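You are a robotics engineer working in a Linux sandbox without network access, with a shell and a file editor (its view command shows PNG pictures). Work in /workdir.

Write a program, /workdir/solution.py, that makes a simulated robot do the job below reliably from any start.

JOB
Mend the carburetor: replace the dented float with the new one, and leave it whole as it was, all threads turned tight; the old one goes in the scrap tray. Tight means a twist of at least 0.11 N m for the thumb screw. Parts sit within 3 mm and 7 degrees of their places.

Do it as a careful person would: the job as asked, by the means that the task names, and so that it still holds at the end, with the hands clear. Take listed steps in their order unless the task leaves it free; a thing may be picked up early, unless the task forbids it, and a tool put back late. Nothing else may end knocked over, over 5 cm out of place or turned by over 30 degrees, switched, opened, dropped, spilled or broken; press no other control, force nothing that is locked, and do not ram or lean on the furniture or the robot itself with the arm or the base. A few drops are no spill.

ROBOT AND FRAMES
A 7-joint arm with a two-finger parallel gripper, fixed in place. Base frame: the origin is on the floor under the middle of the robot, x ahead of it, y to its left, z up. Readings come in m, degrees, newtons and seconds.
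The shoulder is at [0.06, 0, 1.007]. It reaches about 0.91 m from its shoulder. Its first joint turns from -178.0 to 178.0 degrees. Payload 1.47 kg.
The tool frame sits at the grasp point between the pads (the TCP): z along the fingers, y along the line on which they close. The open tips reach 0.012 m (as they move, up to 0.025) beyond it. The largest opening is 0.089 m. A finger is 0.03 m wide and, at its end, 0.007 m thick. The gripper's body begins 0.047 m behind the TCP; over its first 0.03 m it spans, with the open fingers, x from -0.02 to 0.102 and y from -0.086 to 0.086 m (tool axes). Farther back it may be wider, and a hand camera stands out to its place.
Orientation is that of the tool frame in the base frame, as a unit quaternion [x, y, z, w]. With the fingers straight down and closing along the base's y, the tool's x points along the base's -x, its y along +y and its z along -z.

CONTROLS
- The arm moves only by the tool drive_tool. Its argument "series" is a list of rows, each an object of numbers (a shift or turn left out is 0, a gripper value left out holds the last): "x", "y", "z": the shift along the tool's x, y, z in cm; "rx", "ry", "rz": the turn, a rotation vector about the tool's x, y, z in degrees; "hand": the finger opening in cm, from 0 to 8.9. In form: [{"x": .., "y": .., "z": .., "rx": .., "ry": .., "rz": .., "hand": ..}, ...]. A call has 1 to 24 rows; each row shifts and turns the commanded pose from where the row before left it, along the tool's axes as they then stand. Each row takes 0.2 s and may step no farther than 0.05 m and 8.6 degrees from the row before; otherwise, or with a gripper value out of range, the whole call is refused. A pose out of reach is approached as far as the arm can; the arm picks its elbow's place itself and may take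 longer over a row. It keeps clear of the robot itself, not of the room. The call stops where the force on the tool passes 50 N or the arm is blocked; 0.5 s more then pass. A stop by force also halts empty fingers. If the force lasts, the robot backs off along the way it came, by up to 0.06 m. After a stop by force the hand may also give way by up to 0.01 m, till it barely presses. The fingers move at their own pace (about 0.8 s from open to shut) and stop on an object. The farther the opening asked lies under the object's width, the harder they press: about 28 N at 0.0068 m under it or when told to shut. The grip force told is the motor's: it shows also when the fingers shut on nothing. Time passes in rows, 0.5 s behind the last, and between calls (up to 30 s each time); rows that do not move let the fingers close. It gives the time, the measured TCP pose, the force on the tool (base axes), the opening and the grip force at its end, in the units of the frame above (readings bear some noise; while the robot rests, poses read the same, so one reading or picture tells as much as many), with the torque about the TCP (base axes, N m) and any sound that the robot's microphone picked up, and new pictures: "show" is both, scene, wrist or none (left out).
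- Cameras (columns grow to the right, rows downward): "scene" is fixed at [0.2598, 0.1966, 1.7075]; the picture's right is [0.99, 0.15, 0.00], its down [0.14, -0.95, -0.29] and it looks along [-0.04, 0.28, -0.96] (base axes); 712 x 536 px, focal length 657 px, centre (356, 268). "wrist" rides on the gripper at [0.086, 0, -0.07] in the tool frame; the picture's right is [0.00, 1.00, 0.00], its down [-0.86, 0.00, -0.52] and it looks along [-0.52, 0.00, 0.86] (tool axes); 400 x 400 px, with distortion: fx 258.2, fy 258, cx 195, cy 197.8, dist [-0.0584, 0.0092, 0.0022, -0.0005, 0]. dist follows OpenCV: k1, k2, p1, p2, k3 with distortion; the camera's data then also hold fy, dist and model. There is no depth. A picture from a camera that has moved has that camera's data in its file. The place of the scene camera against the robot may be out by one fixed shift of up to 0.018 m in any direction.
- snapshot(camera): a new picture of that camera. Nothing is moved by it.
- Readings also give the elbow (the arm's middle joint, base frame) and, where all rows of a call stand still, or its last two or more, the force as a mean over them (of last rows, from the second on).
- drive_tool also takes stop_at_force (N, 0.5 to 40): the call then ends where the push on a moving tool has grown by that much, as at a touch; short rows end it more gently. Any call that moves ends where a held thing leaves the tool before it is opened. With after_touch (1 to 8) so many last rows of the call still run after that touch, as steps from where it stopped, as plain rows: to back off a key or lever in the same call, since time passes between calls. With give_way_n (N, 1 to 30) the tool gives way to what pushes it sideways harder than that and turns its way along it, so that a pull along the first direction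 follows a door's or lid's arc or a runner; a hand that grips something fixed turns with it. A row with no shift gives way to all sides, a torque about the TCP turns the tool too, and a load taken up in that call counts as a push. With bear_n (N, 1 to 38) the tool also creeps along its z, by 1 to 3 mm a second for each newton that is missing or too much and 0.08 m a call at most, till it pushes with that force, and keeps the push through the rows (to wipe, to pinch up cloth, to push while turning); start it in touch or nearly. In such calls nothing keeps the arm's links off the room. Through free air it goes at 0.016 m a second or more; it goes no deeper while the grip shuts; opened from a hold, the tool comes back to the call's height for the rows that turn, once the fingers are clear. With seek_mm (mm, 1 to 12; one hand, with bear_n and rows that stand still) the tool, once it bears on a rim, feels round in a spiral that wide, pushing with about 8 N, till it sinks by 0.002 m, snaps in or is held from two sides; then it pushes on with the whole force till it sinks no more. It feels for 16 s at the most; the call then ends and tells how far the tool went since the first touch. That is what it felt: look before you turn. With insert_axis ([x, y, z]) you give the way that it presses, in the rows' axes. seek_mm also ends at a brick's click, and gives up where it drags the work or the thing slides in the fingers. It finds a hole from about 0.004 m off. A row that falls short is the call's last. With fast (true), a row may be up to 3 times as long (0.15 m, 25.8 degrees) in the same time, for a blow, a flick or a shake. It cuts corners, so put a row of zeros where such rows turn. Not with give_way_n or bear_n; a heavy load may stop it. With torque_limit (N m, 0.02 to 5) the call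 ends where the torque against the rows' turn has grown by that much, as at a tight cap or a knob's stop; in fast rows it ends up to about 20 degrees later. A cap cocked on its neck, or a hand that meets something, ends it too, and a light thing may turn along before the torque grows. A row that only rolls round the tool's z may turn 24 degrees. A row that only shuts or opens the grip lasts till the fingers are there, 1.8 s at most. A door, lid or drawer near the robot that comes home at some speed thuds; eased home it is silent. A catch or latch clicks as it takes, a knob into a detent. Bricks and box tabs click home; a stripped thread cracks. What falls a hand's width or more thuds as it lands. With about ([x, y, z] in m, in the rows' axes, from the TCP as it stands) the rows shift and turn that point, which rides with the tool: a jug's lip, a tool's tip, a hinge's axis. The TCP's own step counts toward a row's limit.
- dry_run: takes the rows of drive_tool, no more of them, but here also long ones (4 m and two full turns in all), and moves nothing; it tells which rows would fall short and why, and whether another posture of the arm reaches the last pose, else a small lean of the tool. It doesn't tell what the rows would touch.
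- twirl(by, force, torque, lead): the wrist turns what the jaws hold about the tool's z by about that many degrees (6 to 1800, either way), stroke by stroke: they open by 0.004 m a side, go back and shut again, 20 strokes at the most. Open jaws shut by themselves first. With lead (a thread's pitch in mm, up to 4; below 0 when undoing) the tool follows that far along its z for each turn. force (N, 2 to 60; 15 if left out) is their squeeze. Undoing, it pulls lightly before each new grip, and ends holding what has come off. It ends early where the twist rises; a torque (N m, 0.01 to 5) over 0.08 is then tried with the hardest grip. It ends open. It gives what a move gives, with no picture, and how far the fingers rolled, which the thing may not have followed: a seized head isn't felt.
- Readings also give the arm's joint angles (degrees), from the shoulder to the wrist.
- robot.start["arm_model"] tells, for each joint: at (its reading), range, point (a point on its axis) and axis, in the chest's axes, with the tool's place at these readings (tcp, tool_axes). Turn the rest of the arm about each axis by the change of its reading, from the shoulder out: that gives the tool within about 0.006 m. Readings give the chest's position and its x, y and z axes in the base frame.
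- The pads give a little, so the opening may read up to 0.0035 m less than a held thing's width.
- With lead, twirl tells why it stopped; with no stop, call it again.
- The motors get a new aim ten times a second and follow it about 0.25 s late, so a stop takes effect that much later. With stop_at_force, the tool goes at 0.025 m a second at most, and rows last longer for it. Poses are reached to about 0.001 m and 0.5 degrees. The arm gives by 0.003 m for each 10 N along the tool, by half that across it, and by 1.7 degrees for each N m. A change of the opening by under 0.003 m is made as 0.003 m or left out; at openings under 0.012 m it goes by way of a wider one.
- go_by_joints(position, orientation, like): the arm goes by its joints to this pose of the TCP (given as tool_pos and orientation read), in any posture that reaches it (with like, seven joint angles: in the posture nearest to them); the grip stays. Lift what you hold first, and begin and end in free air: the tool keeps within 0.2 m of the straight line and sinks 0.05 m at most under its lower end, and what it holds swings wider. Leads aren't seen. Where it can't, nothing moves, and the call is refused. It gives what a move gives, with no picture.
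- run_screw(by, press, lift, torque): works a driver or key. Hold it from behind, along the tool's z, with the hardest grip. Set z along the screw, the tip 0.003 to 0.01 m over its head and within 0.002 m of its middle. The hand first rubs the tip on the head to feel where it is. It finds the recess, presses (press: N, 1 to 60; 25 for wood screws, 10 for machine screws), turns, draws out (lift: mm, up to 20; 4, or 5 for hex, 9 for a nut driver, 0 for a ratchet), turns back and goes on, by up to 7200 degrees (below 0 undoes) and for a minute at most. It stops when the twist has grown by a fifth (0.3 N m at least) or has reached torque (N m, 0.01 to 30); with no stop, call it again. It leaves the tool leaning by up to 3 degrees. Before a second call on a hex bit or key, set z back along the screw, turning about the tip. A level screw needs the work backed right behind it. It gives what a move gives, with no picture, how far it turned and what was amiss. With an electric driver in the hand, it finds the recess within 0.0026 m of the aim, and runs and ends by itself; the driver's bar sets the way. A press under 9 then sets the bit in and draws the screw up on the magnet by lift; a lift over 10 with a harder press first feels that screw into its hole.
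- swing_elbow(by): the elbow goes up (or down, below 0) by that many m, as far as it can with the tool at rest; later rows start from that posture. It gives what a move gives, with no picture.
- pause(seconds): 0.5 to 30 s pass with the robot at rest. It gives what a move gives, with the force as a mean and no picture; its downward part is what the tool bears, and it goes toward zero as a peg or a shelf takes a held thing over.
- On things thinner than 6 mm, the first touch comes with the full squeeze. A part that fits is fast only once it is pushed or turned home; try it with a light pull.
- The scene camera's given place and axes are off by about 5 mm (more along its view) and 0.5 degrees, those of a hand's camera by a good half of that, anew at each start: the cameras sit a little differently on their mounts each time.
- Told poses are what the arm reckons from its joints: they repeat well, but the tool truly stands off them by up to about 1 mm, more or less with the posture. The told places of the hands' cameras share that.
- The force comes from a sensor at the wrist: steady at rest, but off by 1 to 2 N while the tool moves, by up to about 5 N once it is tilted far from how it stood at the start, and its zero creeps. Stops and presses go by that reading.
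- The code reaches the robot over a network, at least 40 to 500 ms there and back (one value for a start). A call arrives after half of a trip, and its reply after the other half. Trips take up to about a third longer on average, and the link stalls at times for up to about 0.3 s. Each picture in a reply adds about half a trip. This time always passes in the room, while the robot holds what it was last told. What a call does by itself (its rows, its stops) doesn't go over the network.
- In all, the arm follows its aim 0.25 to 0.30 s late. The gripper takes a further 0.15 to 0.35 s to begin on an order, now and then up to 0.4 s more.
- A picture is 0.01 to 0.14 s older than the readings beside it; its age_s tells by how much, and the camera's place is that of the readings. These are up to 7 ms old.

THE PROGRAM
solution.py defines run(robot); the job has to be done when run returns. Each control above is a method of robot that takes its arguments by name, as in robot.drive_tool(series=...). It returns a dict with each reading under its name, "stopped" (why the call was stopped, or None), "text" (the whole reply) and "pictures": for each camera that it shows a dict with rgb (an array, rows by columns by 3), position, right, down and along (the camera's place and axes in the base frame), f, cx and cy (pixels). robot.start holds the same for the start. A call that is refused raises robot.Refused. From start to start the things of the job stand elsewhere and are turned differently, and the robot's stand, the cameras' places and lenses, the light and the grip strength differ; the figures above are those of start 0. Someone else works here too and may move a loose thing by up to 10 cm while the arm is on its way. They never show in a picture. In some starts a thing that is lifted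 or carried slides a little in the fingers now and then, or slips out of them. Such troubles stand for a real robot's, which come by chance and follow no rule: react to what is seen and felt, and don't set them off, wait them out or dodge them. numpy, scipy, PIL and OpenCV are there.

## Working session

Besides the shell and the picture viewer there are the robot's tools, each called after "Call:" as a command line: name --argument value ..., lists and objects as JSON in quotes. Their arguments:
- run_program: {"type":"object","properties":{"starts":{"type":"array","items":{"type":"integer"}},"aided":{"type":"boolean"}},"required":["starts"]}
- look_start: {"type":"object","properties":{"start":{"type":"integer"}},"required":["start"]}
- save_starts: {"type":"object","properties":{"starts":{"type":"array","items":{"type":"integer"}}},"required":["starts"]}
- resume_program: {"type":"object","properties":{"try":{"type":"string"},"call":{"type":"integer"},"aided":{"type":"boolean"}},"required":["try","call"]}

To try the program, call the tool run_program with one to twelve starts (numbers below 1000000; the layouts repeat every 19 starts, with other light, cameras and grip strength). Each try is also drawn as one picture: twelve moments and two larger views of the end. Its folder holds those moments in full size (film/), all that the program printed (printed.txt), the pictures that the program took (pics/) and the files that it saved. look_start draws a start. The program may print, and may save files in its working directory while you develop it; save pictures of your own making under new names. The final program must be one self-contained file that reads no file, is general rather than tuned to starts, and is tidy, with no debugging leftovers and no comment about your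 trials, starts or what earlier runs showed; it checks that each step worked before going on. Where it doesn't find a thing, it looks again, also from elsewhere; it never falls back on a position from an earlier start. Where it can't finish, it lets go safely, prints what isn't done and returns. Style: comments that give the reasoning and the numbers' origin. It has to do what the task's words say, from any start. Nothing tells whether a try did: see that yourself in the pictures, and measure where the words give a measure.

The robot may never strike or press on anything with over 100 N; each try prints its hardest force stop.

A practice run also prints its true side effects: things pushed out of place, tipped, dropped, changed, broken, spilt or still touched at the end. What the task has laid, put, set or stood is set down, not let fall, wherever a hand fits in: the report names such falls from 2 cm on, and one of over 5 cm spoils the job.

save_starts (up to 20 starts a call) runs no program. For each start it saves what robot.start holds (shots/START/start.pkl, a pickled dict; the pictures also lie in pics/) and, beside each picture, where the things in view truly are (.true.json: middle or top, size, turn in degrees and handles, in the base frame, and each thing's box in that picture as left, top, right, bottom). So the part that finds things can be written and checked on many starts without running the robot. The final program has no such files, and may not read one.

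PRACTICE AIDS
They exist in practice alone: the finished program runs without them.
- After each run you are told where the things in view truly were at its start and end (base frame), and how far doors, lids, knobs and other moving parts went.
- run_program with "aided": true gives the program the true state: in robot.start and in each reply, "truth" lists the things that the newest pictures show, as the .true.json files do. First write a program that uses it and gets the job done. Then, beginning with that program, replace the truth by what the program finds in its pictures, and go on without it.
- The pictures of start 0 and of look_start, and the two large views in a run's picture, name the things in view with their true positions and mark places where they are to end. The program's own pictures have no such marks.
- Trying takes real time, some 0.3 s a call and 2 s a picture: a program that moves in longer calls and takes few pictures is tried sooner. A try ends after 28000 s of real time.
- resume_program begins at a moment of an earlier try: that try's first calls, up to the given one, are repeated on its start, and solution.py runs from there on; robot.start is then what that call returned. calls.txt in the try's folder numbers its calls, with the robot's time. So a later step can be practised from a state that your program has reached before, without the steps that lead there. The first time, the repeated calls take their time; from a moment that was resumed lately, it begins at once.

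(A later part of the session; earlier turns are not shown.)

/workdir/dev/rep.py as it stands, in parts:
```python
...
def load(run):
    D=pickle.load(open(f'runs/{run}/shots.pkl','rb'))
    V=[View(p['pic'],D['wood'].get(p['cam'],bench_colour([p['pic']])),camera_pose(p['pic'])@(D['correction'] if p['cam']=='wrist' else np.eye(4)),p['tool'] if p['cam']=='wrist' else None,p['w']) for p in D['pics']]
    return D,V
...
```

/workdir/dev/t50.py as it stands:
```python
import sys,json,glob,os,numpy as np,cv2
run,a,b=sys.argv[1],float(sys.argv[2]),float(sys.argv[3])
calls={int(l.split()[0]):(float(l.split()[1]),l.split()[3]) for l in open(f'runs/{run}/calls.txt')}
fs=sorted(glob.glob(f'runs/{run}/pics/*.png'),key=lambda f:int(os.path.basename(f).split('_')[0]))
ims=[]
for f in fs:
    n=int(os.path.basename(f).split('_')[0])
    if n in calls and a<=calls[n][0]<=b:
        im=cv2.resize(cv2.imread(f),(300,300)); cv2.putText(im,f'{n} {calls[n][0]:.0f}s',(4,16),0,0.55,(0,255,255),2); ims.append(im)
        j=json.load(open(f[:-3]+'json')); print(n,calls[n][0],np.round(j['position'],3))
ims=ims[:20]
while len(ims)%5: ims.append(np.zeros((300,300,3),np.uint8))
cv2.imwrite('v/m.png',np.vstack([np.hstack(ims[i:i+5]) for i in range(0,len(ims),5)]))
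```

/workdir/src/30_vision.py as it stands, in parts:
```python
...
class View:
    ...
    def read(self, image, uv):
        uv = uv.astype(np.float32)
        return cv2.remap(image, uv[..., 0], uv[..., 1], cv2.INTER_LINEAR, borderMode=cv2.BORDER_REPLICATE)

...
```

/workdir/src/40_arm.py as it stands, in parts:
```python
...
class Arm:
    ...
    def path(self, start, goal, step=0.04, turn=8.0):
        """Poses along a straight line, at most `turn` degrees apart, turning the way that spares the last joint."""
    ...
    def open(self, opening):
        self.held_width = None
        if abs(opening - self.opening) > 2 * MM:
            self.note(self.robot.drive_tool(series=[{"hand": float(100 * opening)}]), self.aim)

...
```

View /workdir/v/m.png

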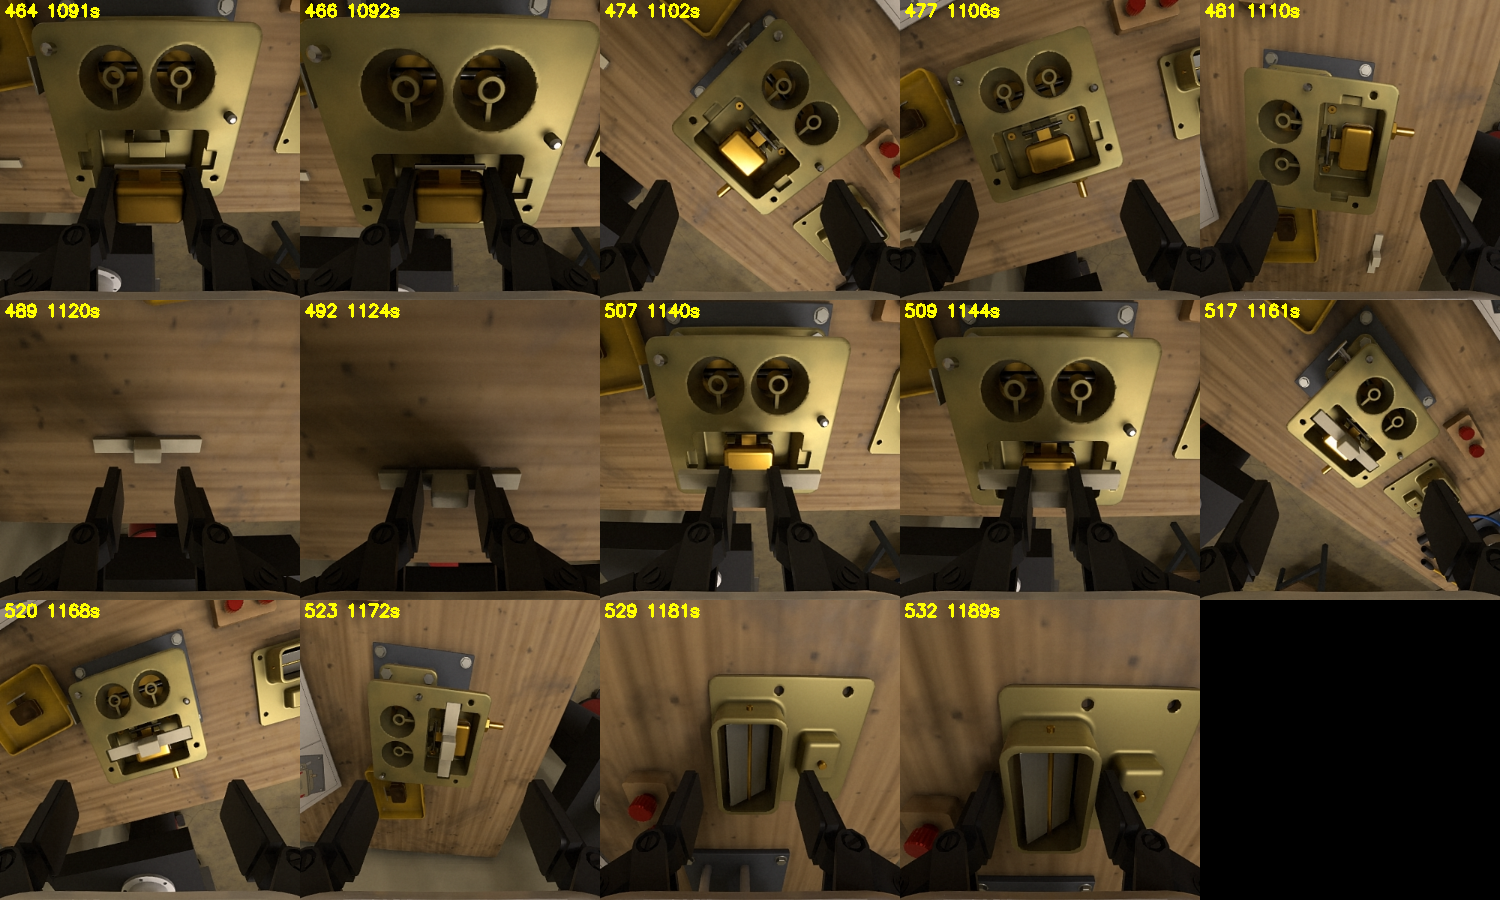

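```bash
cd /workdir; python3 - <<'E'
s=open('dev/t50.py').read()
s=s.replace("calls={int(l.split()[0]):(float(l.split()[1]),l.split()[3]) for l in open(f'runs/{run}/calls.txt')}","calls={k+1:(float(l.split()[1]),l.split()[0]) for k,l in enumerate(l for l in open(f'runs/{run}/calls.txt') if 'dry_run' not in l)}").replace("print(n,calls[n][0],","print(n,calls[n],")
open('dev/t50.py','w').write(s)
E
python3 - <<'E'
L=[l.split() for l in open('/workdir/runs/045_start129/calls.txt')]
N=[l for l in L if l[3]!='dry_run']; print(len(N)); print(N[528:560])
E
ls runs/045_start129/pics | grep png | cut -d_ -f1 | sort -n | tail -70 | tr '\n' ' '
```

```text
729
[['770', '1627.5', 's', 'drive_tool'], ['776', '1633.9', 's', 'drive_tool'], ['777', '1634.8', 's', 'drive_tool'], ['778', '1642.5', 's', 'drive_tool'], ['779', '1643.4', 's', 'drive_tool'], ['780', '1647.9', 's', 'go_by_joints'], ['781', '1648.9', 's', 'drive_tool'], ['783', '1650.6', 's', 'drive_tool'], ['784', '1651.5', 's', 'drive_tool'], ['786', '1655.6', 's', 'drive_tool'], ['787', '1656.5', 's', 'drive_tool'], ['789', '1661.2', 's', 'drive_tool'], ['790', '1662.1', 's', 'drive_tool'], ['792', '1669.7', 's', 'drive_tool'], ['793', '1670.6', 's', 'drive_tool'], ['795', '1674.2', 's', 'drive_tool'], ['796', '1675.2', 's', 'drive_tool'], ['798', '1679.3', 's', 'drive_tool'], ['799', '1680.3', 's', 'drive_tool'], ['801', '1685.0', 's', 'drive_tool'], ['802', '1685.9', 's', 'drive_tool'], ['804', '1694.0', 's', 'drive_tool'], ['805', '1694.8', 's', 'drive_tool'], ['807', '1698.0', 's', 'drive_tool'], ['808', '1698.9', 's', 'drive_tool'], ['810', '1703.0', 's', 'drive_tool'], ['811', '1703.9', 's', 'drive_tool'], ['813', '1708.1', 's', 'drive_tool'], ['814', '1709.0', 's', 'drive_tool'], ['816', '1713.7', 's', 'drive_tool'],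 ['817', '1714.6', 's', 'drive_tool'], ['819', '1722.4', 's', 'drive_tool']]
863 866 869 872 875 878 881 887 890 893 896 899 903 910 918 921 924 927 930 933 936 939 942 945 948 951 955 961 964 967 970 973 976 979 982 985 988 991 998 1005 1009 1017 1026 1029 1034 1037 1044 1047 1050 1053 1056 1059 1065 1068 1072 1075 1078 1081 1084 1087 1090 1093 1096 1099 1102 1105 1108 1111 1119 1126 
```

```bash
cd /workdir; cat > dev/t50.py <<'E'
import sys,json,glob,os,numpy as np,cv2
run,a,b=sys.argv[1],int(sys.argv[2]),int(sys.argv[3])
num=lambda f:int(os.path.basename(f).split('_')[0])
ims=[]
for f in sorted(glob.glob(f'runs/{run}/pics/*.png'),key=num):
    n=num(f)
    if a<=n<=b and len(ims)<20:
        im=cv2.resize(cv2.imread(f),(300,300)); cv2.putText(im,f'{n}',(4,16),0,0.55,(0,255,255),2); ims.append(im)
        j=json.load(open(f[:-3]+'json')); print(n,np.round(j['position'],3),end='; ')
while len(ims)%5: ims.append(np.zeros((300,300,3),np.uint8))
cv2.imwrite('v/m.png',np.vstack([np.hstack(ims[i:i+5]) for i in range(0,len(ims),5)]))
E
python3 dev/t50.py 045_start129 529 575; cat runs/045_start129/pics/532_wrist.json | head -c 900; echo;  awk '$2>1130 && $2<1162' runs/045_start129/calls.txt | tr '\n' ';'
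```

```text
529 [ 0.468 -0.444  0.863]; 532 [ 0.468 -0.443  0.83 ]; 548 [ 0.486 -0.162  1.082]; 551 [ 0.532 -0.028  1.065]; 554 [ 0.472 -0.232  1.066]; 557 [ 0.482 -0.161  1.1  ]; 560 [ 0.519 -0.154  0.988]; 563 [ 0.554 -0.052  0.972]; 570 [ 0.487 -0.255  0.971]; 573 [ 0.497 -0.138  1.114]; {"position": [0.4678, -0.4433, 0.8296], "right": [-1.0, -0.0021, 0.0004], "down": [-0.0016, 0.8565, 0.5162], "along": [-0.0013, 0.5162, -0.8565], "f": 258.2, "cx": 195.0, "cy": 197.8, "fy": 258.0, "dist": [-0.0584, 0.0092, 0.0022, -0.0005, 0], "model": "radial", "age_s": 0.026}
496 1132.7 s drive_tool;497 1133.1 s dry_run;498 1133.2 s dry_run;499 1134.1 s drive_tool;500 1134.3 s dry_run;501 1134.5 s dry_run;502 1135.9 s drive_tool;503 1136.1 s dry_run;504 1136.3 s dry_run;505 1137.8 s drive_tool;506 1139.3 s drive_tool;507 1139.5 s dry_run;508 1142.6 s drive_tool;509 1144.5 s drive_tool;510 1145.4 s drive_tool;511 1146.5 s dry_run;512 1149.9 s drive_tool;513 1150.8 s drive_tool;514 1151.1 s dry_run;515 1155.6 s drive_tool;516 1156.5 s drive_tool;517 1161.1 s dry_run;
```

View /workdir/v/m.png

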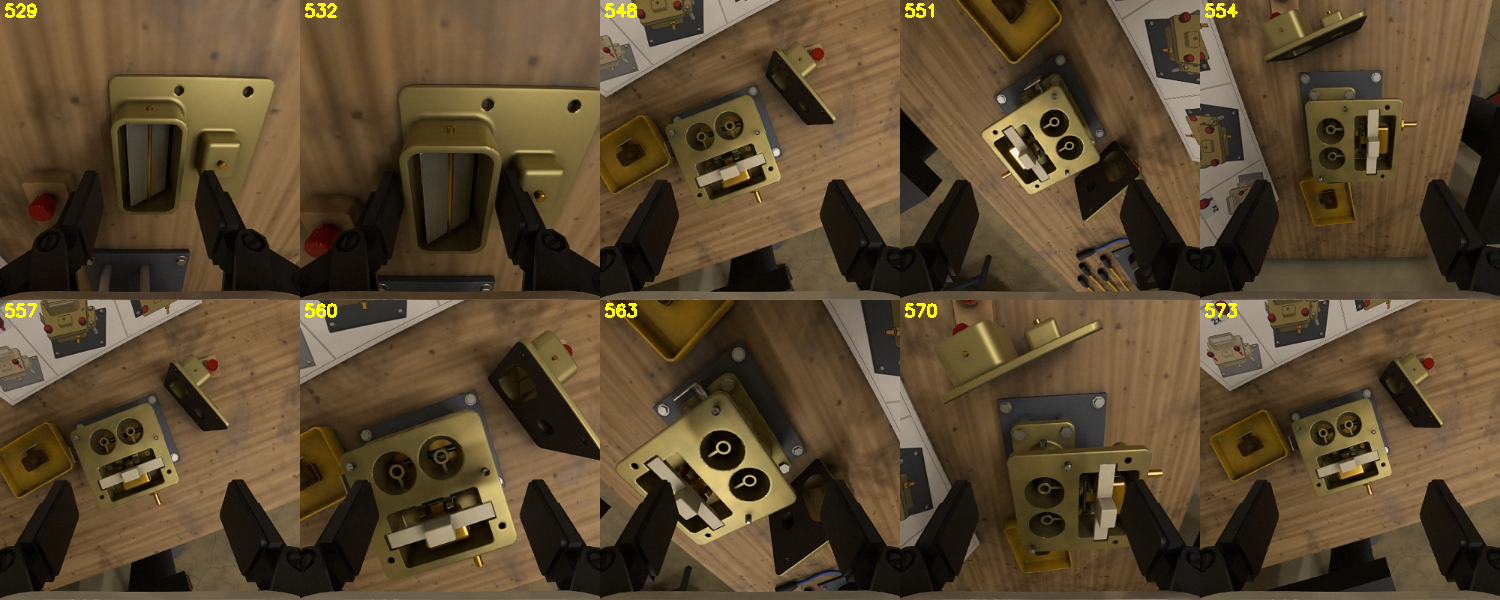

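```bash
cd /workdir; for f in runs/0[234]*/log.txt; do d=$(dirname $f); grep -H "slipped out" $f | grep '!!' | while read l; do n=$(echo "$l" | cut -d: -f2 | awk '{print $1}'); inj=$(grep -c "INJECT" $f); echo "$(basename $d) inj=$inj $(echo $l | cut -d: -f2- | cut -c1-70) | $(awk -v n=$n '$1<=n && /#### STEP/{s=$0} END{print s}' $f | cut -c16-60)"; done; done | grep "inj=0" | awk -F'|' '{print $2}' | sed 's/.*STEP//' | sort | uniq -c; ls -d runs/0[234]*/ | wc -l; grep -l INJECT runs/0[234]*/log.txt | wc -l; python3 dev/t50.py 045_start129 1070 1130
```

```text
      3  1 take out the first screw
      3  10 tighten the second screw
     15  2 take out the second screw
      4  3 lift off the air horn
      2  4 lift out the baffle
      4  6 fit the new float
      1  7 put the baffle back
      2  8 put the air horn back
      1  9 tighten the first screw
136
33
1072 [ 0.59  -0.023  1.076]; 1075 [ 0.539 -0.23   1.077]; 1078 [ 0.446 -0.127  1.1  ]; 1081 [ 0.491 -0.128  1.097]; 1084 [ 0.523 -0.027  1.073]; 1087 [ 0.464 -0.231  1.074]; 1090 [ 0.617 -0.002  1.114]; 1093 [ 0.525 -0.029  1.073]; 1096 [ 0.463 -0.234  1.073]; 1099 [ 0.433 -0.305  1.1  ]; 1102 [ 0.484 -0.208  1.115]; 1105 [ 0.523 -0.026  1.072]; 1108 [ 0.463 -0.231  1.073]; 1111 [ 0.459 -0.515  1.114]; 1119 [ 0.518 -0.463  1.095]; 1126 [ 0.344 -0.586  1.096]; 
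```

View /workdir/v/m.png

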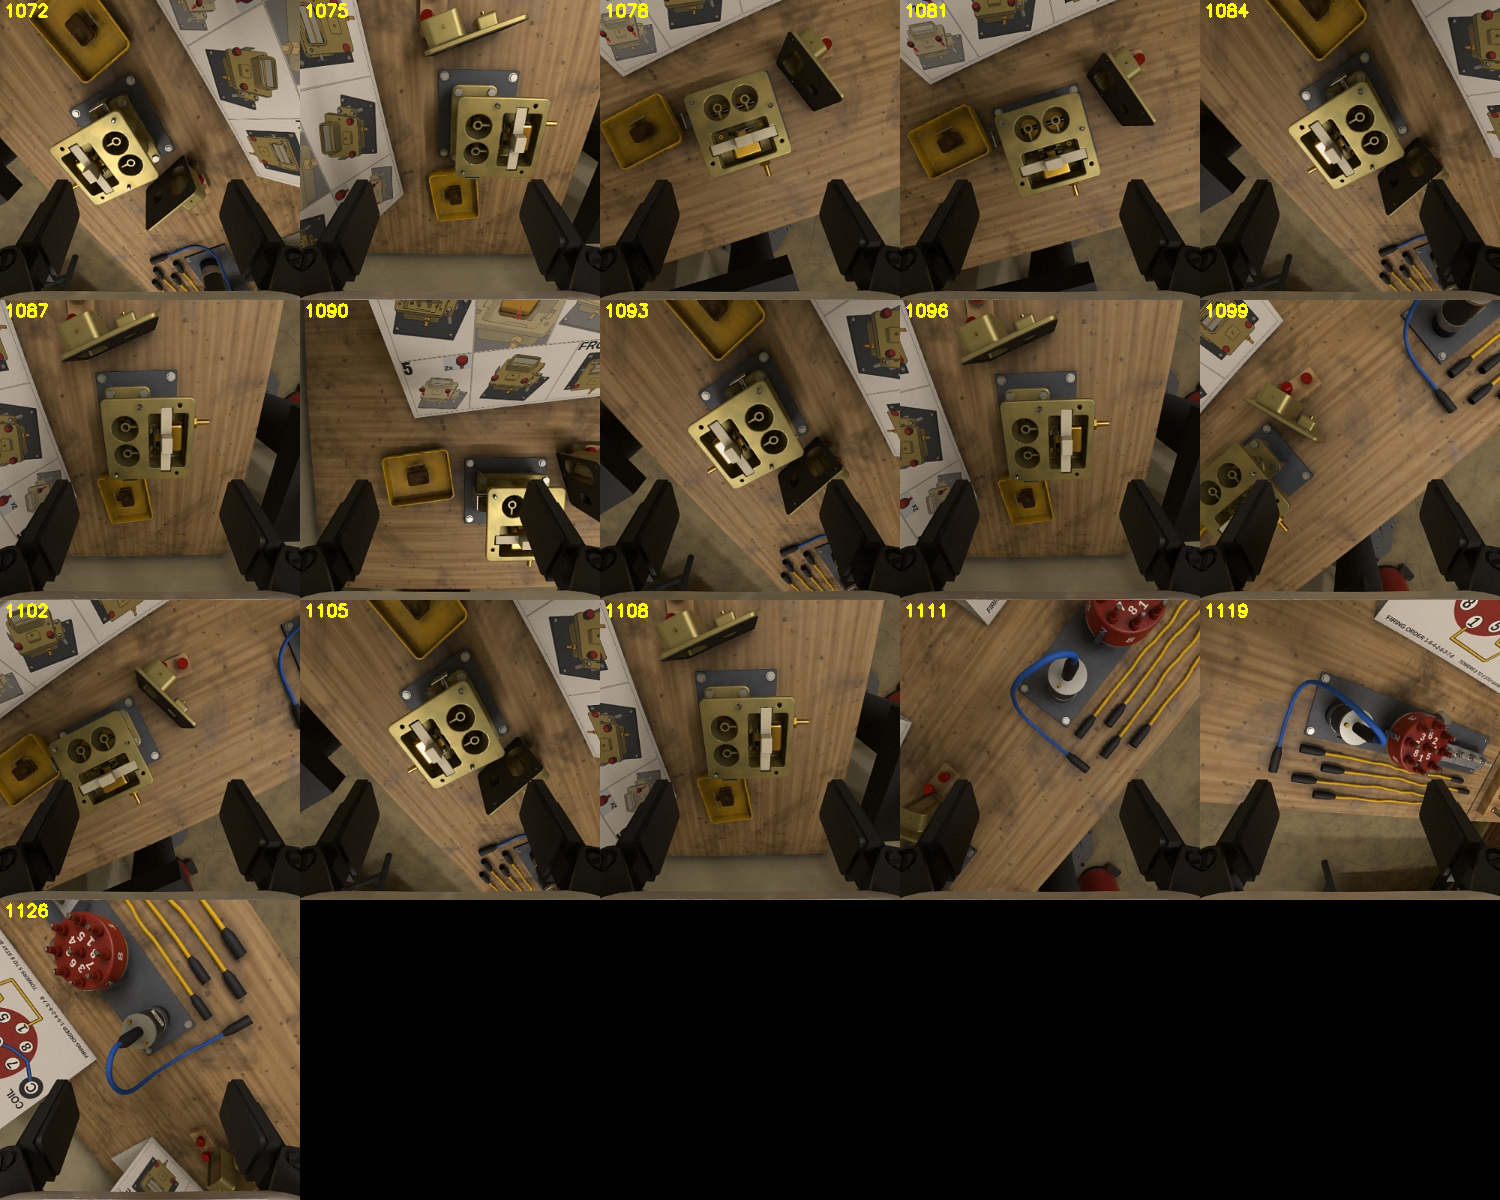

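```bash
cd /workdir; cat src/30_vision.py
```

```text
# --------------------------------------------------------------------------
# Pictures
# --------------------------------------------------------------------------

def tint(r, g, b):
    """How far a colour's hue lies from the bench's; its grain stays under 0.1."""
    return np.hypot(2 * np.log((r + 0.1) / (g + 0.1)), np.log((g + 0.1) / (b + 0.1)))


def brownness(r, g, b):
    """Dark and a little redder than the bench, but neither as red as a screw nor as yellow as the bowl's shadows."""
    red, yellow = np.log((r + 0.03) / (g + 0.03)), np.log((g + 0.03) / (b + 0.03))
    return np.prod(np.clip([1.6 * (1 - g), 0.6 + 8 * red, 3 - 8 * red, 2.2 - 3.2 * yellow], 0, 1), axis=0)


# Colour measures on channels divided by the bench's colour, which cancels lamp and colour cast. Each is scaled
# so that it steps by about 1 from the bench to the material that it stands for.
CUES = {
    "red": lambda r, g, b: 2.3 * (r - g) / (r + g + 0.3),
    "yellow": lambda r, g, b: 2.5 * (g - b) / (g + b + 0.3),
    # Polished brass is yellow, but white where it mirrors the lamp.
    "brass": lambda r, g, b: np.clip(2.6 * np.maximum(g - b, -0.1) / (g + b + 0.3) + 2 * np.maximum(g - 1.7, 0), 0, 1),
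    "brown": brownness,
    "pale": lambda r, g, b: np.clip(6.0 * (b - r) / (b + r + 0.5), -0.2, 1.2),
    "olive": lambda r, g, b: 18.0 * (g - r) / (r + g + 0.3),
    "dark": lambda r, g, b: -2.0 * np.sqrt(g),
    "light": lambda r, g, b: 3.0 * g,
    # The block is of a lighter wood than the bench; the lightness of other colours must not count.
    "pine": lambda r, g, b: 3.0 * np.minimum(g, 1 + 1 / (1 + (7 * tint(r, g, b)) ** 4) * (g - 1)),
}


def camera_pose(picture):
    u, _, vt = np.linalg.svd(np.column_stack([picture["right"], picture["down"], picture["along"]]))
    return frame(u @ vt, picture["position"])


def bench_colour(pictures):
    """The bench is the commonest warm colour: brighter than the shadows, with red > green > blue."""
    rgb = np.vstack([cv2.blur(p["rgb"], (5, 5))[::4, ::4].reshape(-1, 3) for p in pictures]).astype(float) + 1
    chroma = np.log(rgb[:, :2] / rgb[:, 1:])
    warm = (chroma[:, 0] > 0.12) & (chroma[:, 0] < 0.5) & (chroma[:, 1] > 0.2) & (chroma[:, 1] < 0.8)
    warm &= rgb[:, 1] > 30
    return np.median(rgb[warm] if warm.sum() > 100 else rgb, axis=0)


class View:
    """A picture with its camera's pose and, for the hand's camera, the tool's pose and the fingers that hide things."""

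    def __init__(self, picture, wood, camera, tool=None, opening=0.0):
        self.rgb, self.wood, self.camera, self.tool, self.opening = picture["rgb"], wood, camera, tool, opening
        self.focal = np.array([picture["f"], picture.get("fy", picture["f"])])
        self.centre = np.array([picture["cx"], picture["cy"]])
        self.distortion = np.array(picture.get("dist", np.zeros(5)), float)
        self.eye = camera[:3, 3]
        self.cues = {}

    @cached_property
    def channels(self):
        return cv2.GaussianBlur(self.rgb.astype(np.float32), (0, 0), 0.7) / self.wood.astype(np.float32)

    @cached_property
    def fingers(self):
        if self.tool is None:
            return []
        fingers, links, _ = hand_boxes(self.opening)
        return [Solid(place(self.tool, corners)) for corners in fingers + links]

    def cue(self, name):
        if name not in self.cues:
            r, g, b = cv2.split(self.channels)
            self.cues[name] = (np.dstack([2.5 * np.sqrt(g), 0.7 * CUES["olive"](r, g, b), CUES["yellow"](r, g, b)])
                               if name == "any" else CUES[name](r, g, b))
        return self.cues[name]

    def project(self, points):
        local = (points - self.eye) @ self.camera[:3, :3]
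        depth = np.maximum(local[..., 2], 0.005)
        x, y = np.clip(local[..., 0] / depth, -1.5, 1.5), np.clip(local[..., 1] / depth, -1.5, 1.5)
        k1, k2, p1, p2, k3 = self.distortion
        r2 = x * x + y * y
        gain = 1 + r2 * (k1 + r2 * (k2 + r2 * k3))
        return np.stack([x * gain + 2 * p1 * x * y + p2 * (r2 + 2 * x * x),
                         y * gain + p1 * (r2 + 2 * y * y) + 2 * p2 * x * y], -1) * self.focal + self.centre

    def local_rays(self, pixels):
        matrix = np.array([[self.focal[0], 0, self.centre[0]], [0, self.focal[1], self.centre[1]], [0, 0, 1]])
        flat = cv2.undistortPoints(np.asarray(pixels, float).reshape(-1, 1, 2), matrix, self.distortion)
        return np.c_[flat.reshape(-1, 2), np.ones(len(flat))]

    def on_level(self, pixels, z):
        rays = self.local_rays(pixels) @ self.camera[:3, :3].T
        return self.eye + rays * ((z - self.eye[2]) / np.minimum(rays[:, 2], -1e-3))[:, None]

    def shows(self, points, blockers=()):
        """Which points lie in the picture, clear of its border, of the fingers and of other things."""
        height, width = self.rgb.shape[:2]
        uv = self.project(points)
        # The palm covers the lowest twentieth of the hand camera's picture.
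        low = height - 4 if self.tool is None else 0.93 * height
        good = (uv[:, 0] > 3) & (uv[:, 0] < width - 4) & (uv[:, 1] > 3) & (uv[:, 1] < low)
        for solid in itertools.chain(self.fingers, blockers):
            good &= ~solid.hides(self.eye, points, 1.0 * MM)
        return good

    def read(self, image, uv):
        uv = uv.astype(np.float32)
        return cv2.remap(image, uv[..., 0], uv[..., 1], cv2.INTER_LINEAR, borderMode=cv2.BORDER_REPLICATE)

    @cached_property
    def red_patches(self):
        """The patch that each pixel belongs to (0 for none), and each patch's pixel count and middle."""
        mask = cv2.morphologyEx((cv2.GaussianBlur(self.cue("red"), (0, 0), 1.0) > 0.5).astype(np.uint8),
                                cv2.MORPH_OPEN, np.ones((3, 3)))
        _, labels, stats, middles = cv2.connectedComponentsWithStats(mask)
        return labels, stats[:, cv2.CC_STAT_AREA], middles

    def silhouette(self, bodies):
        """The pixels that convex bodies cover, and one more all round."""
        mask = np.zeros(self.rgb.shape[:2], np.uint8)
        for points in bodies:
            cv2.fillConvexPoly(mask, cv2.convexHull(np.round(self.project(points)).astype(np.int32)), 1)
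        return cv2.dilate(mask, np.ones((3, 3))) > 0

    def colours(self, shape, T, blockers=()):
        """How much of a shape's colour shows at the visible ones of some points well inside it."""
        inner = place(T, shape.inner)
        amounts = self.read(self.cue(shape.cue), self.project(inner)[None])[0]
        return np.clip(amounts, 0, 1)[self.shows(inner, blockers)]

    def pixel_size(self, point):
        return max((point - self.eye) @ self.camera[:3, 2], 0.01) / self.focal[0]


# --------------------------------------------------------------------------
# Fitting a shape to the edges in pictures
# --------------------------------------------------------------------------

# `support` is the share of the shape's visible edges that the pictures confirm, `seen` the share that is visible,
# `colour` how much of the shape's colour shows inside them, `spill` how much of a screw's red lies outside them.
Fit = namedtuple("Fit", "pose support seen colour spill", defaults=[0.0] * 4)
NO_FIT = Fit(None)

# How far a fit may move a pose: along three axes (m), then about them (rad).
LYING = np.array([0.02, 0.02, 1e-5, 1e-4, 1e-4, 0.5])
LEVEL = np.array([0.02, 0.02, 0.01, 1e-4, 1e-4, 0.5])
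LOOSE = np.array([0.02, 0.02, 0.01, 0.3, 0.3, 0.5])
# Between flat pads a part slides down (z) and turns about the closing line (y). One picture can hardly tell a
# level shift (x) from a slide, so that is held to what was measured before the fingers closed.
PINCHED = np.array([0.0003, 0.0005, 0.005, 0.003, 0.1, 0.003])


def along_curve(points, pixels):
    """Points every 3 pixels along a closed curve, with the unit normals on its right side in the picture."""
    step = np.roll(pixels, -1, axis=0) - pixels
    length = np.linalg.norm(step, axis=1) + 1e-9
    end = np.cumsum(length)
    count = int(np.clip(end[-1] / 3, 12, 160))
    at = (np.arange(count) + 0.5) * end[-1] / count
    k = np.searchsorted(end, at)
    share = 1 - (end[k] - at) / length[k]
    samples = points[k] + share[:, None] * (np.roll(points, -1, axis=0)[k] - points[k])
    area = np.sum(pixels[:, 0] * step[:, 1] - pixels[:, 1] * step[:, 0])
    return samples, np.sign(area) * np.c_[step[k, 1], -step[k, 0]] / length[k, None]


def visible_edges(shape, T, view, blockers):
    """For each cue, the visible edge points and their outward normals; also the count before the fingers hid any."""
    curves, eye = [], place(inverse(T), view.eye)
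    for solid in shape.solids:
        if solid.cue:
            points = place(T, solid.points)
            pixels = view.project(points)
            hull = cv2.convexHull(pixels.astype(np.float32), returnPoints=False).ravel()
            if len(hull) > 2:
                curves.append((*along_curve(points[hull], pixels[hull]), solid.cue, solid))
    for rim, cue in shape.rims:
        if eye[2] > rim[0, 2]:
            curves.append((*along_curve(place(T, rim), view.project(place(T, rim))), cue, None))
    edges, total = [], 0
    for points, normals, cue, owner in curves:
        local, keep = place(inverse(T), points), np.ones(len(points), bool)
        for solid in shape.solids:
            if owner is None:
                keep &= ~solid.hides(eye, local, -0.5 * MM)
            elif solid is not owner:
                # Against a body of the same colour a silhouette shows no edge, so the sight line is prolonged.
                behind = solid.cue == cue or solid.cue is None
                keep &= ~solid.hides(eye, eye + 2 * (local - eye) if behind else local, 0.3 * MM)
        total += keep.sum()
        keep &= view.shows(points, blockers)
        if keep.any():
            edges.append((points[keep], normals[keep], cue))
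    return edges, total


def find_edges(view, cue, pixels, normals, reach):
    """Offset along each normal to the best edge nearby, and whether it is strong enough to count."""
    steps = np.arange(-reach - 1, reach + 1.01, 0.5)
    profile = view.read(view.cue(cue), pixels[:, None] + steps[None, :, None] * normals[:, None])
    fall = profile[:, :-4] - profile[:, 4:]
    fall = np.linalg.norm(fall, axis=2) if cue == "any" else fall
    steps = steps[2:-2]
    peak = (fall[:, 1:-1] >= fall[:, :-2]) & (fall[:, 1:-1] >= fall[:, 2:])
    # Past a clear step more contrast says little, so nearness decides among strong edges.
    merit = peak * np.sqrt(np.clip(fall[:, 1:-1], 0, 1)) * np.exp(-0.5 * (steps[1:-1] / reach) ** 2)
    k, rows = merit.argmax(axis=1) + 1, np.arange(len(pixels))
    before, top, after = fall[rows, k - 1], fall[rows, k], fall[rows, k + 1]
    fine = 0.25 * (after - before) / np.maximum(2 * top - before - after, 1e-6)
    return steps[k] + np.clip(fine, -0.25, 0.25), (top > 0.15) & peak[rows, k - 1]


def colour_seen(shape, T, views, blockers=()):
    amounts = np.concatenate([view.colours(shape, T, blockers) for view in views])
    return amounts.sum() / max(len(amounts), 1)


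def red_spill(T, views, blockers):
    """Of the red patches that a screw would touch, the share that neither it nor the other screw covers.

    Its head is nearly a ball, whose edges fit whichever way it points; but then the shaft is left over."""
    left, total = 0, 0
    for view in views:
        labels, areas, _ = view.red_patches
        covered = view.silhouette(place(T, solid.points) for solid in SCREW.solids)
        touched = np.setdiff1d(labels[covered], [0])
        covered |= view.silhouette(solid.points for solid in blockers if solid.cue == "red")
        left += areas[touched].sum() - np.isin(labels[covered], touched).sum()
        total += areas[touched].sum()
    return left / max(total, 1)


def fit(shape, T, views, freedom=LYING, axes=np.eye(3), reaches=(8, 6, 4, 3, 2.5), blockers=()):
    """Moves the pose T until the shape's edges lie on the pictures' edges, seeking ever fewer pixels away."""
    moved = np.zeros(6)
    for reach in (*reaches, None):
        rows, offsets, strong, total = [], [], [], 0
        for view in views:
            edges, count = visible_edges(shape, T, view, blockers)
            total += count
            for points, normals, cue in edges:
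                pixels = view.project(points)
                offset, good = find_edges(view, cue, pixels, normals, reach or 2.5)
                slope = np.stack([((view.project(points + 1e-5 * a) - pixels) * normals).sum(axis=1) / 1e-5
                                  for a in np.eye(3)], axis=1)
                rows.append(np.c_[slope @ axes, np.cross(points - T[:3, 3], slope) @ axes])
                offsets.append(offset)
                strong.append(good)
        if not rows:
            return Fit(T)
        rows, offsets, strong = np.vstack(rows), np.concatenate(offsets), np.concatenate(strong)
        if reach is None:
            met = strong & (np.abs(offsets) < 1.2)
            return Fit(T, met.mean(), len(met) / total, colour_seen(shape, T, views, blockers),
                       red_spill(T, views, blockers) if shape is SCREW else 0.0)
        # Robust least squares, in units of the freedom, which also pulls gently back to the first guess.
        rows, step = rows * freedom, np.zeros(6)
        for scale in reach * np.array([1.0, 0.5, 0.3, 0.2]):
            weight = strong / (1 + ((offsets - rows @ step) / scale) ** 2)
            step = np.linalg.solve((rows.T * weight) @ rows + 2 * np.eye(6), rows.T @ (weight * offsets) - 2 * moved)
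        moved += step
        step *= freedom
        T = frame(turn_matrix(axes @ step[3:]) @ T[:3, :3], T[:3, 3] + axes @ step[:3])


# --------------------------------------------------------------------------
# Searching a picture for a shape
# --------------------------------------------------------------------------

class Chart:
    """A picture redrawn as maps of level planes, as fine as the picture in its middle or as a shape's size needs."""

    CELLS = 400

    def __init__(self, view, height, size, blockers):
        self.view, middle = view, view.on_level([view.centre], height)[0]
        self.cell = max(view.pixel_size(middle), size / 80)
        steps = (np.arange(self.CELLS) - (self.CELLS - 1) / 2) * self.cell
        self.ground = middle + np.dstack([*np.meshgrid(steps, steps), np.zeros((self.CELLS,) * 2)])
        shown = view.shows(self.ground[2::4, 2::4].reshape(-1, 3), blockers).reshape(self.CELLS // 4, -1)
        self.shown = np.kron(shown, np.ones((4, 4))).astype(np.float32)

    def colour_matches(self, cue, outlines, yaws):
        """For each yaw and place, how much more of a colour is inside the outlines than around them."""
        chart = np.clip(self.view.read(self.view.cue(cue), self.view.project(self.ground)), 0, 1) * self.shown
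        half = int(np.hypot(*np.vstack(outlines)[:, :2].T).max() / self.cell) + 6
        offsets = np.dstack([*np.meshgrid(*[np.arange(-half, half + 1)] * 2), np.zeros((2 * half + 1,) * 2)])
        for yaw in yaws:
            stamp = np.zeros(offsets.shape[:2], np.float32)
            for curve in outlines:
                corners = place(pose(yaw=yaw), curve)[:, :2] / self.cell + half
                cv2.fillConvexPoly(stamp, np.round(corners).astype(np.int32), 1.0)
            around, across = cv2.dilate(stamp, np.ones((9, 9))) - stamp, place(pose(yaw=-yaw), offsets)
            # Inside against each side of the surroundings alone, so that the corner of a larger thing does not match.
            sides = [around * (sign * across[..., axis] > 0) for axis in (0, 1) for sign in (1, -1)]
            mean = [cv2.filter2D(chart, -1, (k / k.sum()).astype(np.float32)) for k in [stamp] + sides]
            yield mean[0] - 0.5 * (np.max(mean[1:], axis=0) + np.mean(mean[1:], axis=0))

    def edge_matches(self, outlines, yaws):
        """For each yaw and place, the share of the outlines along which the picture has an edge."""
        fields = []
        for curve in outlines:
            chart = self.view.read(self.view.cue("any"), self.view.project(at_height_all(self.ground, curve[0, 2])))
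            slope = (cv2.Sobel(chart, -1, 1, 0) + 1j * cv2.Sobel(chart, -1, 0, 1)) / 8
            # Squaring a slope doubles its angle, which makes a rise and a fall alike. The grain's slopes are 0.03.
            along = gaussian_filter((slope ** 2).sum(axis=2), 0.8)
            fields.append(self.shown * along / (np.abs(along) + 0.03 ** 2))
        spectra = fft2(np.array(fields, np.complex64))
        for yaw in yaws:
            stamps = np.zeros_like(spectra)
            for stamp, curve in zip(stamps, outlines):
                corners = place(pose(yaw=yaw), curve) / self.cell
                points, normals = along_curve(corners, corners[:, :2])
                np.add.at(stamp, tuple(np.round(points[:, 1::-1]).astype(int).T), (normals @ (1, 1j)) ** 2)
            yield ifft2((spectra * fft2(stamps).conj()).sum(axis=0)).real / np.abs(stamps).sum()


def candidates(shape, view, level, up, count, blockers):
    """Rough poses of a shape lying on a level with its direction `up` upwards, where the picture matches it best."""
    rest = shape.stood(turned_up(up), level)
    outlines = []
    for points in (place(rest, solid.points) for solid in shape.solids[:2]):
        # From above, a body's outline is at the top of its widest part.
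        hull = points[ConvexHull(points[:, :2]).vertices]
        widest = np.linalg.norm(points[:, None, :2] - hull[:, :2], axis=2).min(axis=1) < 0.1 * MM
        outlines.append(at_height_all(hull, points[widest, 2].max()))
    height, size = outlines[0][0, 2], np.ptp(shape.points, axis=0).max()
    if view.eye[2] < height + 0.03:
        return []
    chart = Chart(view, height, size, blockers)
    turns = shape.turns if abs(up[2]) > 0.9 else 1
    # From one yaw to the next the outline's ends move by three cells.
    yaws = np.arange(0, 360 / turns, min(np.degrees(6 * chart.cell / size), 15))
    matches = np.array(list(chart.edge_matches(outlines, yaws)))
    if not shape.drab:
        matches = 0.5 * (matches + np.array(list(chart.colour_matches(shape.cue, outlines, yaws))))
    best, found = matches.max(axis=0), []
    for _ in range(count):
        row, column = np.unravel_index(best.argmax(), best.shape)
        if best[row, column] < 0.2:
            break
        cv2.circle(best, (int(column), int(row)), int(size / 2 / chart.cell) + 6, 0.0, -1)
        # The outline hardly tells how a small thing is turned, so other turns are offered too.
        yaw = yaws[matches[:, row, column].argmax()]
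        found += [pose(*chart.ground[row, column, :2], yaw=yaw + more) @ rest
                  for more in range(0, 360 // turns, 45 if size < 0.05 else 180 if turns == 2 else 90)]
    return found


# --------------------------------------------------------------------------
# Calibrating the hand camera
# --------------------------------------------------------------------------

def calibrate(views):
    """The correction to the hand camera's told pose that makes matching spots in the views meet in space."""
    sift = cv2.SIFT_create(contrastThreshold=0.01)
    spots = []
    for view in views:
        grey = cv2.cvtColor(view.rgb, cv2.COLOR_RGB2GRAY)
        # The fingers travel with the camera; they fill the picture's lower corners.
        mask = np.full(grey.shape, 255, np.uint8)
        height, width = grey.shape
        mask[int(0.55 * height):, :int(0.3 * width)] = mask[int(0.55 * height):, int(0.7 * width):] = 0
        keys, words = sift.detectAndCompute(grey, mask)
        if len(keys) > 10:
            # SIFT doubles the picture first and so tells places a quarter pixel too far right and down.
            spots.append((view, view.local_rays(np.array([k.pt for k in keys]) - 0.25), words))
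    pairs = [(a.camera, b.camera, rays_a[best.queryIdx], rays_b[best.trainIdx])
             for (a, rays_a, words_a), (b, rays_b, words_b) in itertools.combinations(spots, 2)
             if np.linalg.norm(a.eye - b.eye) > 0.02
             for best, second in cv2.BFMatcher().knnMatch(words_a, words_b, k=2)
             if best.distance < 0.75 * second.distance]
    if len(pairs) < 100:
        raise Trouble("the pictures are too plain to calibrate the hand camera")

    def meet(correction, cameras_a, cameras_b, rays_a, rays_b):
        """Miss between the two sight lines in pixels, the shorter and longer one's length, their angle's cosine."""
        lines = []
        for cameras, rays in ((cameras_a, rays_a), (cameras_b, rays_b)):
            way = np.einsum("nij,nj->ni", cameras[:, :3, :3], rays @ turn_matrix(correction[3:]).T)
            lines += [cameras[:, :3, 3] + cameras[:, :3, :3] @ correction[:3],
                      way / np.linalg.norm(way, axis=1)[:, None]]
        p, a, q, b = lines
        cos, on_a, on_b = (a * b).sum(axis=1), ((q - p) * a).sum(axis=1), ((q - p) * b).sum(axis=1)
        sin2 = np.maximum(1 - cos ** 2, 1e-9)
        s, t = (on_a - cos * on_b) / sin2, (cos * on_a - on_b) / sin2
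        miss = ((q - p) * np.cross(a, b)).sum(axis=1) / np.sqrt(sin2) / np.hypot(s, t) * views[0].focal[0]
        return miss, np.minimum(s, t), np.maximum(s, t), cos

    columns = [np.array(c) for c in zip(*pairs)]
    correction = np.zeros(6)
    miss, near, far, cos = meet(correction, *columns)
    # A camera that is off by under 1 cm misses by under 15 pixels; near-parallel lines tell nothing.
    columns = [c[(np.abs(miss) < 15) & (near > 0.05) & (far < 0.6) & (cos < 0.995)] for c in columns]
    for scale in (2.0, 0.7, 0.4):
        correction = least_squares(lambda c: meet(c, *columns)[0], correction, loss="cauchy", f_scale=scale,
                                   x_scale=0.001).x
    return frame(turn_matrix(correction[3:]), correction[:3])
```

```bash
cd /workdir; cp solution.py dev/solution_045.py; cp -r src dev/src_045; tail -22 runs/045_start129/calls.txt | tr '\n' ';'; cat > solution.py <<'E'
def run(robot):
    s=robot.start
    print({k:v for k,v in s.items() if k in('tool_pos','orientation','joint angles','stopped','elbow','contact_force','clock')})
E
grep -n "air horn" runs/043_start116/log.txt | head -40 | cut -c1-200
```

```text
1065 2191.7 s drive_tool;1066 2191.9 s dry_run;1067 2192.0 s dry_run;1068 2194.3 s drive_tool;1069 2195.2 s drive_tool;1070 2195.5 s dry_run;1071 2195.7 s dry_run;1072 2195.8 s dry_run;1073 2196.0 s dry_run;1074 2196.2 s dry_run;1075 2201.8 s drive_tool;1076 2202.7 s drive_tool;1077 2210.7 s drive_tool;1078 2214.4 s drive_tool;1079 2216.9 s drive_tool;1080 2218.8 s drive_tool;1081 2220.7 s drive_tool;1082 2222.6 s drive_tool;1083 2224.4 s drive_tool;1084 2226.3 s drive_tool;1085 2228.1 s drive_tool;1086 2230.0 s drive_tool;153: 133  538.2 #### STEP 3 lift off the air horn
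154: 133  538.2 > bring air horn Parking
155: 134  538.2   = plan air horn Parking  grip [-0.0 31.0 39.6 | 180.0 0.0 180.0] cost 0.0+4+3 tool [-0.0 31.0 39.6 | 180.0 0.0 180.0] to [-140.0 -99.0 -75.4 | 180.0 0.0 180.0] open 0.06 -> Parking c
156: 134  538.2   > pick air horn
161: 139  547.4     = confirm air horn True [0.0 0.0 0.0 | 0.0 0.0 0.0] d [ 0.6 -0.3 -0. ] 0.1 sup 0.72 seen 0.92 col 0.76 TRUTH-est [ 1.5 -0.3  0.7] yaw 0 tilt 0
165: 142  551.6     = confirm air horn True [0.3 -0.1 -0.0 | 0.0 0.0 0.0] d [ 0.5 -0.1 -0. ] 0.1 sup 0.75 seen 0.90 col 0.65 TRUTH-est [ 1.2 -0.3  0.7] yaw 0 tilt 0
172: 148  558.0   > locate air horn
176: 152  563.7     = search air horn [-231.4 -34.0 -96.7 | 31.5 0.0 -0.0]0.44 [-232.0 -33.3 -96.7 | -58.8 -0.0 -0.0]0.32 cpu 0.7
181: 158  574.1       = search air horn [-231.4 -34.0 -96.7 | 31.5 0.0 -0.0]0.44 [-232.0 -33.3 -96.7 | -58.8 -0.0 -0.0]0.32 cpu 0.8
182: 158  574.1       = refine air horn [-230.6 -34.0 -86.0 | 30.5 -0.4 15.1] sup 0.60 seen 1.00 col 0.69 TRUTH-est [ -2.6   7.1 -29.6] yaw -149 tilt 165 cpu 1.5
183: 158  574.1     = recognise air horn [-230.6 -34.0 -86.0 | 30.5 -0.4 15.1] 0.60 cpu 3.8
186: 161  582.0     = search air horn [-232.3 -34.0 -115.0 | 121.5 0.0 0.0]0.41 [-232.2 -33.4 -115.0 | 30.9 0.0 -0.0]0.40 cpu 0.8
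187: 161  582.0     = search air horn [-207.6 -17.6 -10.0 | -148.8 -0.0 0.0]0.28 [-207.1 -16.2 -10.0 | 32.4 0.0 -0.0]0.21 cpu 0.8
188: 161  582.0     = search air horn [-29.3 2.6 12.0 | -179.5 0.0 0.0]0.34 [-27.9 2.3 12.0 | -88.9 -0.0 0.0]0.32 cpu 0.8
191: 164  586.8     = search air horn [-234.0 -36.1 -106.6 | 33.6 0.0 -0.0]0.37 [-232.4 -35.1 -106.6 | 122.4 0.0 0.0]0.32 cpu 0.7
197: 171  598.1       = search air horn [-234.0 -36.1 -106.6 | 33.6 0.0 -0.0]0.37 [-232.4 -35.1 -106.6 | 122.4 0.0 0.0]0.32 cpu 0.9
198: 171  598.1       = refine air horn [-230.6 -33.8 -85.6 | 30.4 -0.7 15.4] sup 0.56 seen 1.00 col 0.70 TRUTH-est [ -2.5   7.1 -30.1] yaw -149 tilt 165 cpu 1.5
199: 171  598.1     = recognise air horn [-230.6 -33.8 -85.6 | 30.4 -0.7 15.4] 0.56 cpu 3.9
202: 174  605.6     = search air horn [33.4 257.3 -115.0 | 81.2 0.0 -0.0]0.46 [35.5 256.9 -115.0 | -98.6 -0.0 0.0]0.41 cpu 0.8
203: 174  605.6     = search air horn [0.6 2.1 -10.0 | 179.8 0.0 0.0]0.60 [0.5 0.9 -10.0 | -0.4 -0.0 -0.0]0.55 cpu 0.9
204: 174  605.6     = search air horn [-4.9 3.4 12.0 | -0.4 -0.0 -0.0]0.41 [-5.1 -0.5 12.0 | 179.2 0.0 0.0]0.40 cpu 0.9
207: 177  610.3     = search air horn [-1.5 10.7 -1.7 | 90.4 0.0 -0.0]0.54 [-0.4 11.0 -1.7 | -179.1 0.0 0.0]0.42 cpu 0.7
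215: 186  624.0       = search air horn [-1.5 10.7 -1.7 | 90.5 0.0 -0.0]0.53 [-0.3 11.0 -1.7 | -179.2 0.0 0.0]0.44 cpu 0.7
216: 186  624.0       = refine air horn [-0.1 12.0 -8.7 | -179.5 0.0 0.0] sup 0.40 seen 0.74 col 0.43 TRUTH-est [-230.7  -43.1 -107.6] yaw -149 tilt 165 cpu 1.5
217: 186  624.0     = recognise air horn [-0.1 12.0 -8.7 | -179.5 0.0 0.0] 0.40 cpu 3.4
220: 189  631.2     = search air horn [-6.8 372.6 -106.7 | 170.5 0.0 0.0]0.41 [-5.8 372.8 -106.7 | -99.2 -0.0 0.0]0.36 cpu 0.7
235: 205  646.2       = search air horn [-6.8 372.6 -106.7 | 170.5 0.0 0.0]0.41 [-5.8 372.8 -106.7 | -99.2 -0.0 0.0]0.36 cpu 0.7
236: 205  646.2       = refine air horn [-85.0 284.6 -115.0 | 71.8 0.0 -0.0] sup 0.26 seen 1.00 col 0.85 TRUTH-est [-145.9 -315.7   -1.3] yaw -149 tilt 165 cpu 1.6
237: 205  646.2     = recognise air horn [-85.0 284.6 -115.0 | 71.8 0.0 -0.0] 0.26 cpu 3.8
240: 208  654.1     = search air horn [106.8 -274.0 -115.0 | -90.4 -0.0 0.0]0.52 [106.8 -274.0 -115.0 | -0.4 -0.0 -0.0]0.47 cpu 0.8
241: 208  654.1     = search air horn [378.1 -11.9 -10.0 | 100.5 0.0 0.0]0.30 [126.1 -6.2 -10.0 | 86.0 0.0 -0.0]0.28 cpu 0.8
242: 208  654.1     = search air horn [6.5 2.6 12.0 | 0.1 -0.0 -0.0]0.52 [6.4 2.5 12.0 | 90.1 0.0 -0.0]0.47 cpu 0.9
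245: 211  659.4     = search air horn [-4.0 8.8 20.3 | -90.0 -0.0 0.0]0.46 [-6.0 14.0 20.3 | 179.7 0.0 0.0]0.42 cpu 0.7
250: 217  669.6       = search air horn [-4.0 8.8 20.3 | -90.0 -0.0 0.0]0.46 [-6.0 14.0 20.3 | 179.7 0.0 0.0]0.42 cpu 0.7
251: 217  669.6       = refine air horn [0.5 10.4 -1.3 | -89.4 -0.0 0.0] sup 0.39 seen 1.00 col 0.59 TRUTH-est [-231.4  -41.5 -115. ] yaw -149 tilt 165 cpu 1.4
252: 217  669.6     = recognise air horn [0.5 10.4 -1.3 | -89.4 -0.0 0.0] 0.39 cpu 3.4
255: 220  677.7     = search air horn [-231.9 -28.5 -115.0 | 30.3 0.0 -0.0]0.36 [-234.2 -30.0 -115.0 | 115.4 0.0 0.0]0.27 cpu 0.8
256: 220  677.7     = search air horn [-124.5 -3.3 -10.0 | -93.4 -0.0 0.0]0.19 [-120.6 -5.3 -10.0 | -1.4 -0.0 -0.0]0.16 cpu 0.8
257: 220  677.7     = search air horn [-137.4 -4.3 12.0 | -90.1 -0.0 0.0]0.37 [-131.7 -0.9 12.0 | -1.0 -0.0 -0.0]0.15 cpu 0.9
260: 223  682.4     = search air horn [-16.3 11.3 20.3 | -172.2 0.0 0.0]0.38 [-13.2 11.1 20.3 | -82.9 -0.0 0.0]0.31 cpu 0.7
```

Call:
resume_program --try "045_start129" --call 1077

```text
start 129: the program ran to its end; ended at 2211 s after 0 calls; force stops 0; side effects: none; picture: runs/046_start129/film.png
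truly, at the start (base frame, m): new float middle [0.318, -0.27, 0.73], turned 92.0 degrees; air horn middle [0.466, -0.12, 0.854], turned -90.0 degrees; thumb screw middle [0.426, -0.07, 0.843], turned -90.0 degrees; thumb screw middle [0.426, -0.17, 0.843], turned -90.0 degrees; scrap top [0.517, 0.057, 0.724], turned -82.0 degrees; screw block middle [0.56, -0.29, 0.729], turned -90.0 degrees; leaflet middle [0.756, -0.132, 0.853], turned -83.0 degrees
truly, at the end (base frame, m): new float middle [0.439, -0.121, 0.816], turned -90.0 degrees; bowl baffle middle [0.442, -0.121, 0.84], turned -90.0 degrees; air horn middle [0.515, -0.263, 0.78], turned 26.0 degrees; thumb screw middle [0.56, -0.314, 0.74], turned 60.0 degrees; dented float middle [0.524, 0.059, 0.734], turned -81.0 degrees; screw block middle [0.562, -0.292, 0.729], turned -92.0 degrees; leaflet middle [0.756, -0.132, 0.853], turned -83.0 degrees; scrap tray middle [0.517, 0.057, 0.734], turned -82.0 degrees; coil lead middle [0.492, -0.524, 0.816]; lead boot middle [0.368, -0.495, 0.729], turned -91.0 degrees; lead boot middle [0.482, -0.59, 0.865], turned -90.0 degrees
{'stopped': 'stopped in row 11: the arm was blocked (upper arm on something outside); the commanded pose is now the measured one', 'clock': 2210.7, 'tool_pos': [0.4404, -0.1794, 1.0346], 'orientation': [-0.405, 0.894, -0.191, -0.004], 'contact_force': [-1.3, -2.5, 0.5], 'joint angles': [81.2, 59.6, -121.8, 131.0, 44.0, 68.8, 72.9], 'elbow': [0.1411, 0.229, 1.1788]}
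```

```bash
cd /workdir; cp dev/solution_045.py solution.py; python3 dev/t50.py 043_start116 150 200
```

```text
151 [0.53  0.434 0.922]; 155 [0.564 0.351 0.89 ]; 161 [0.268 0.506 0.977]; 164 [0.269 0.506 0.945]; 174 [0.186 0.492 0.997]; 178 [0.009 0.607 0.998]; 181 [0.23 0.58 0.98]; 184 [0.184 0.486 1.099]; 187 [0.122 0.59  0.986]; 190 [-0.003  0.61   1.007]; 194 [0.226 0.581 0.971]; 198 [0.289 0.414 1.099]; 
```

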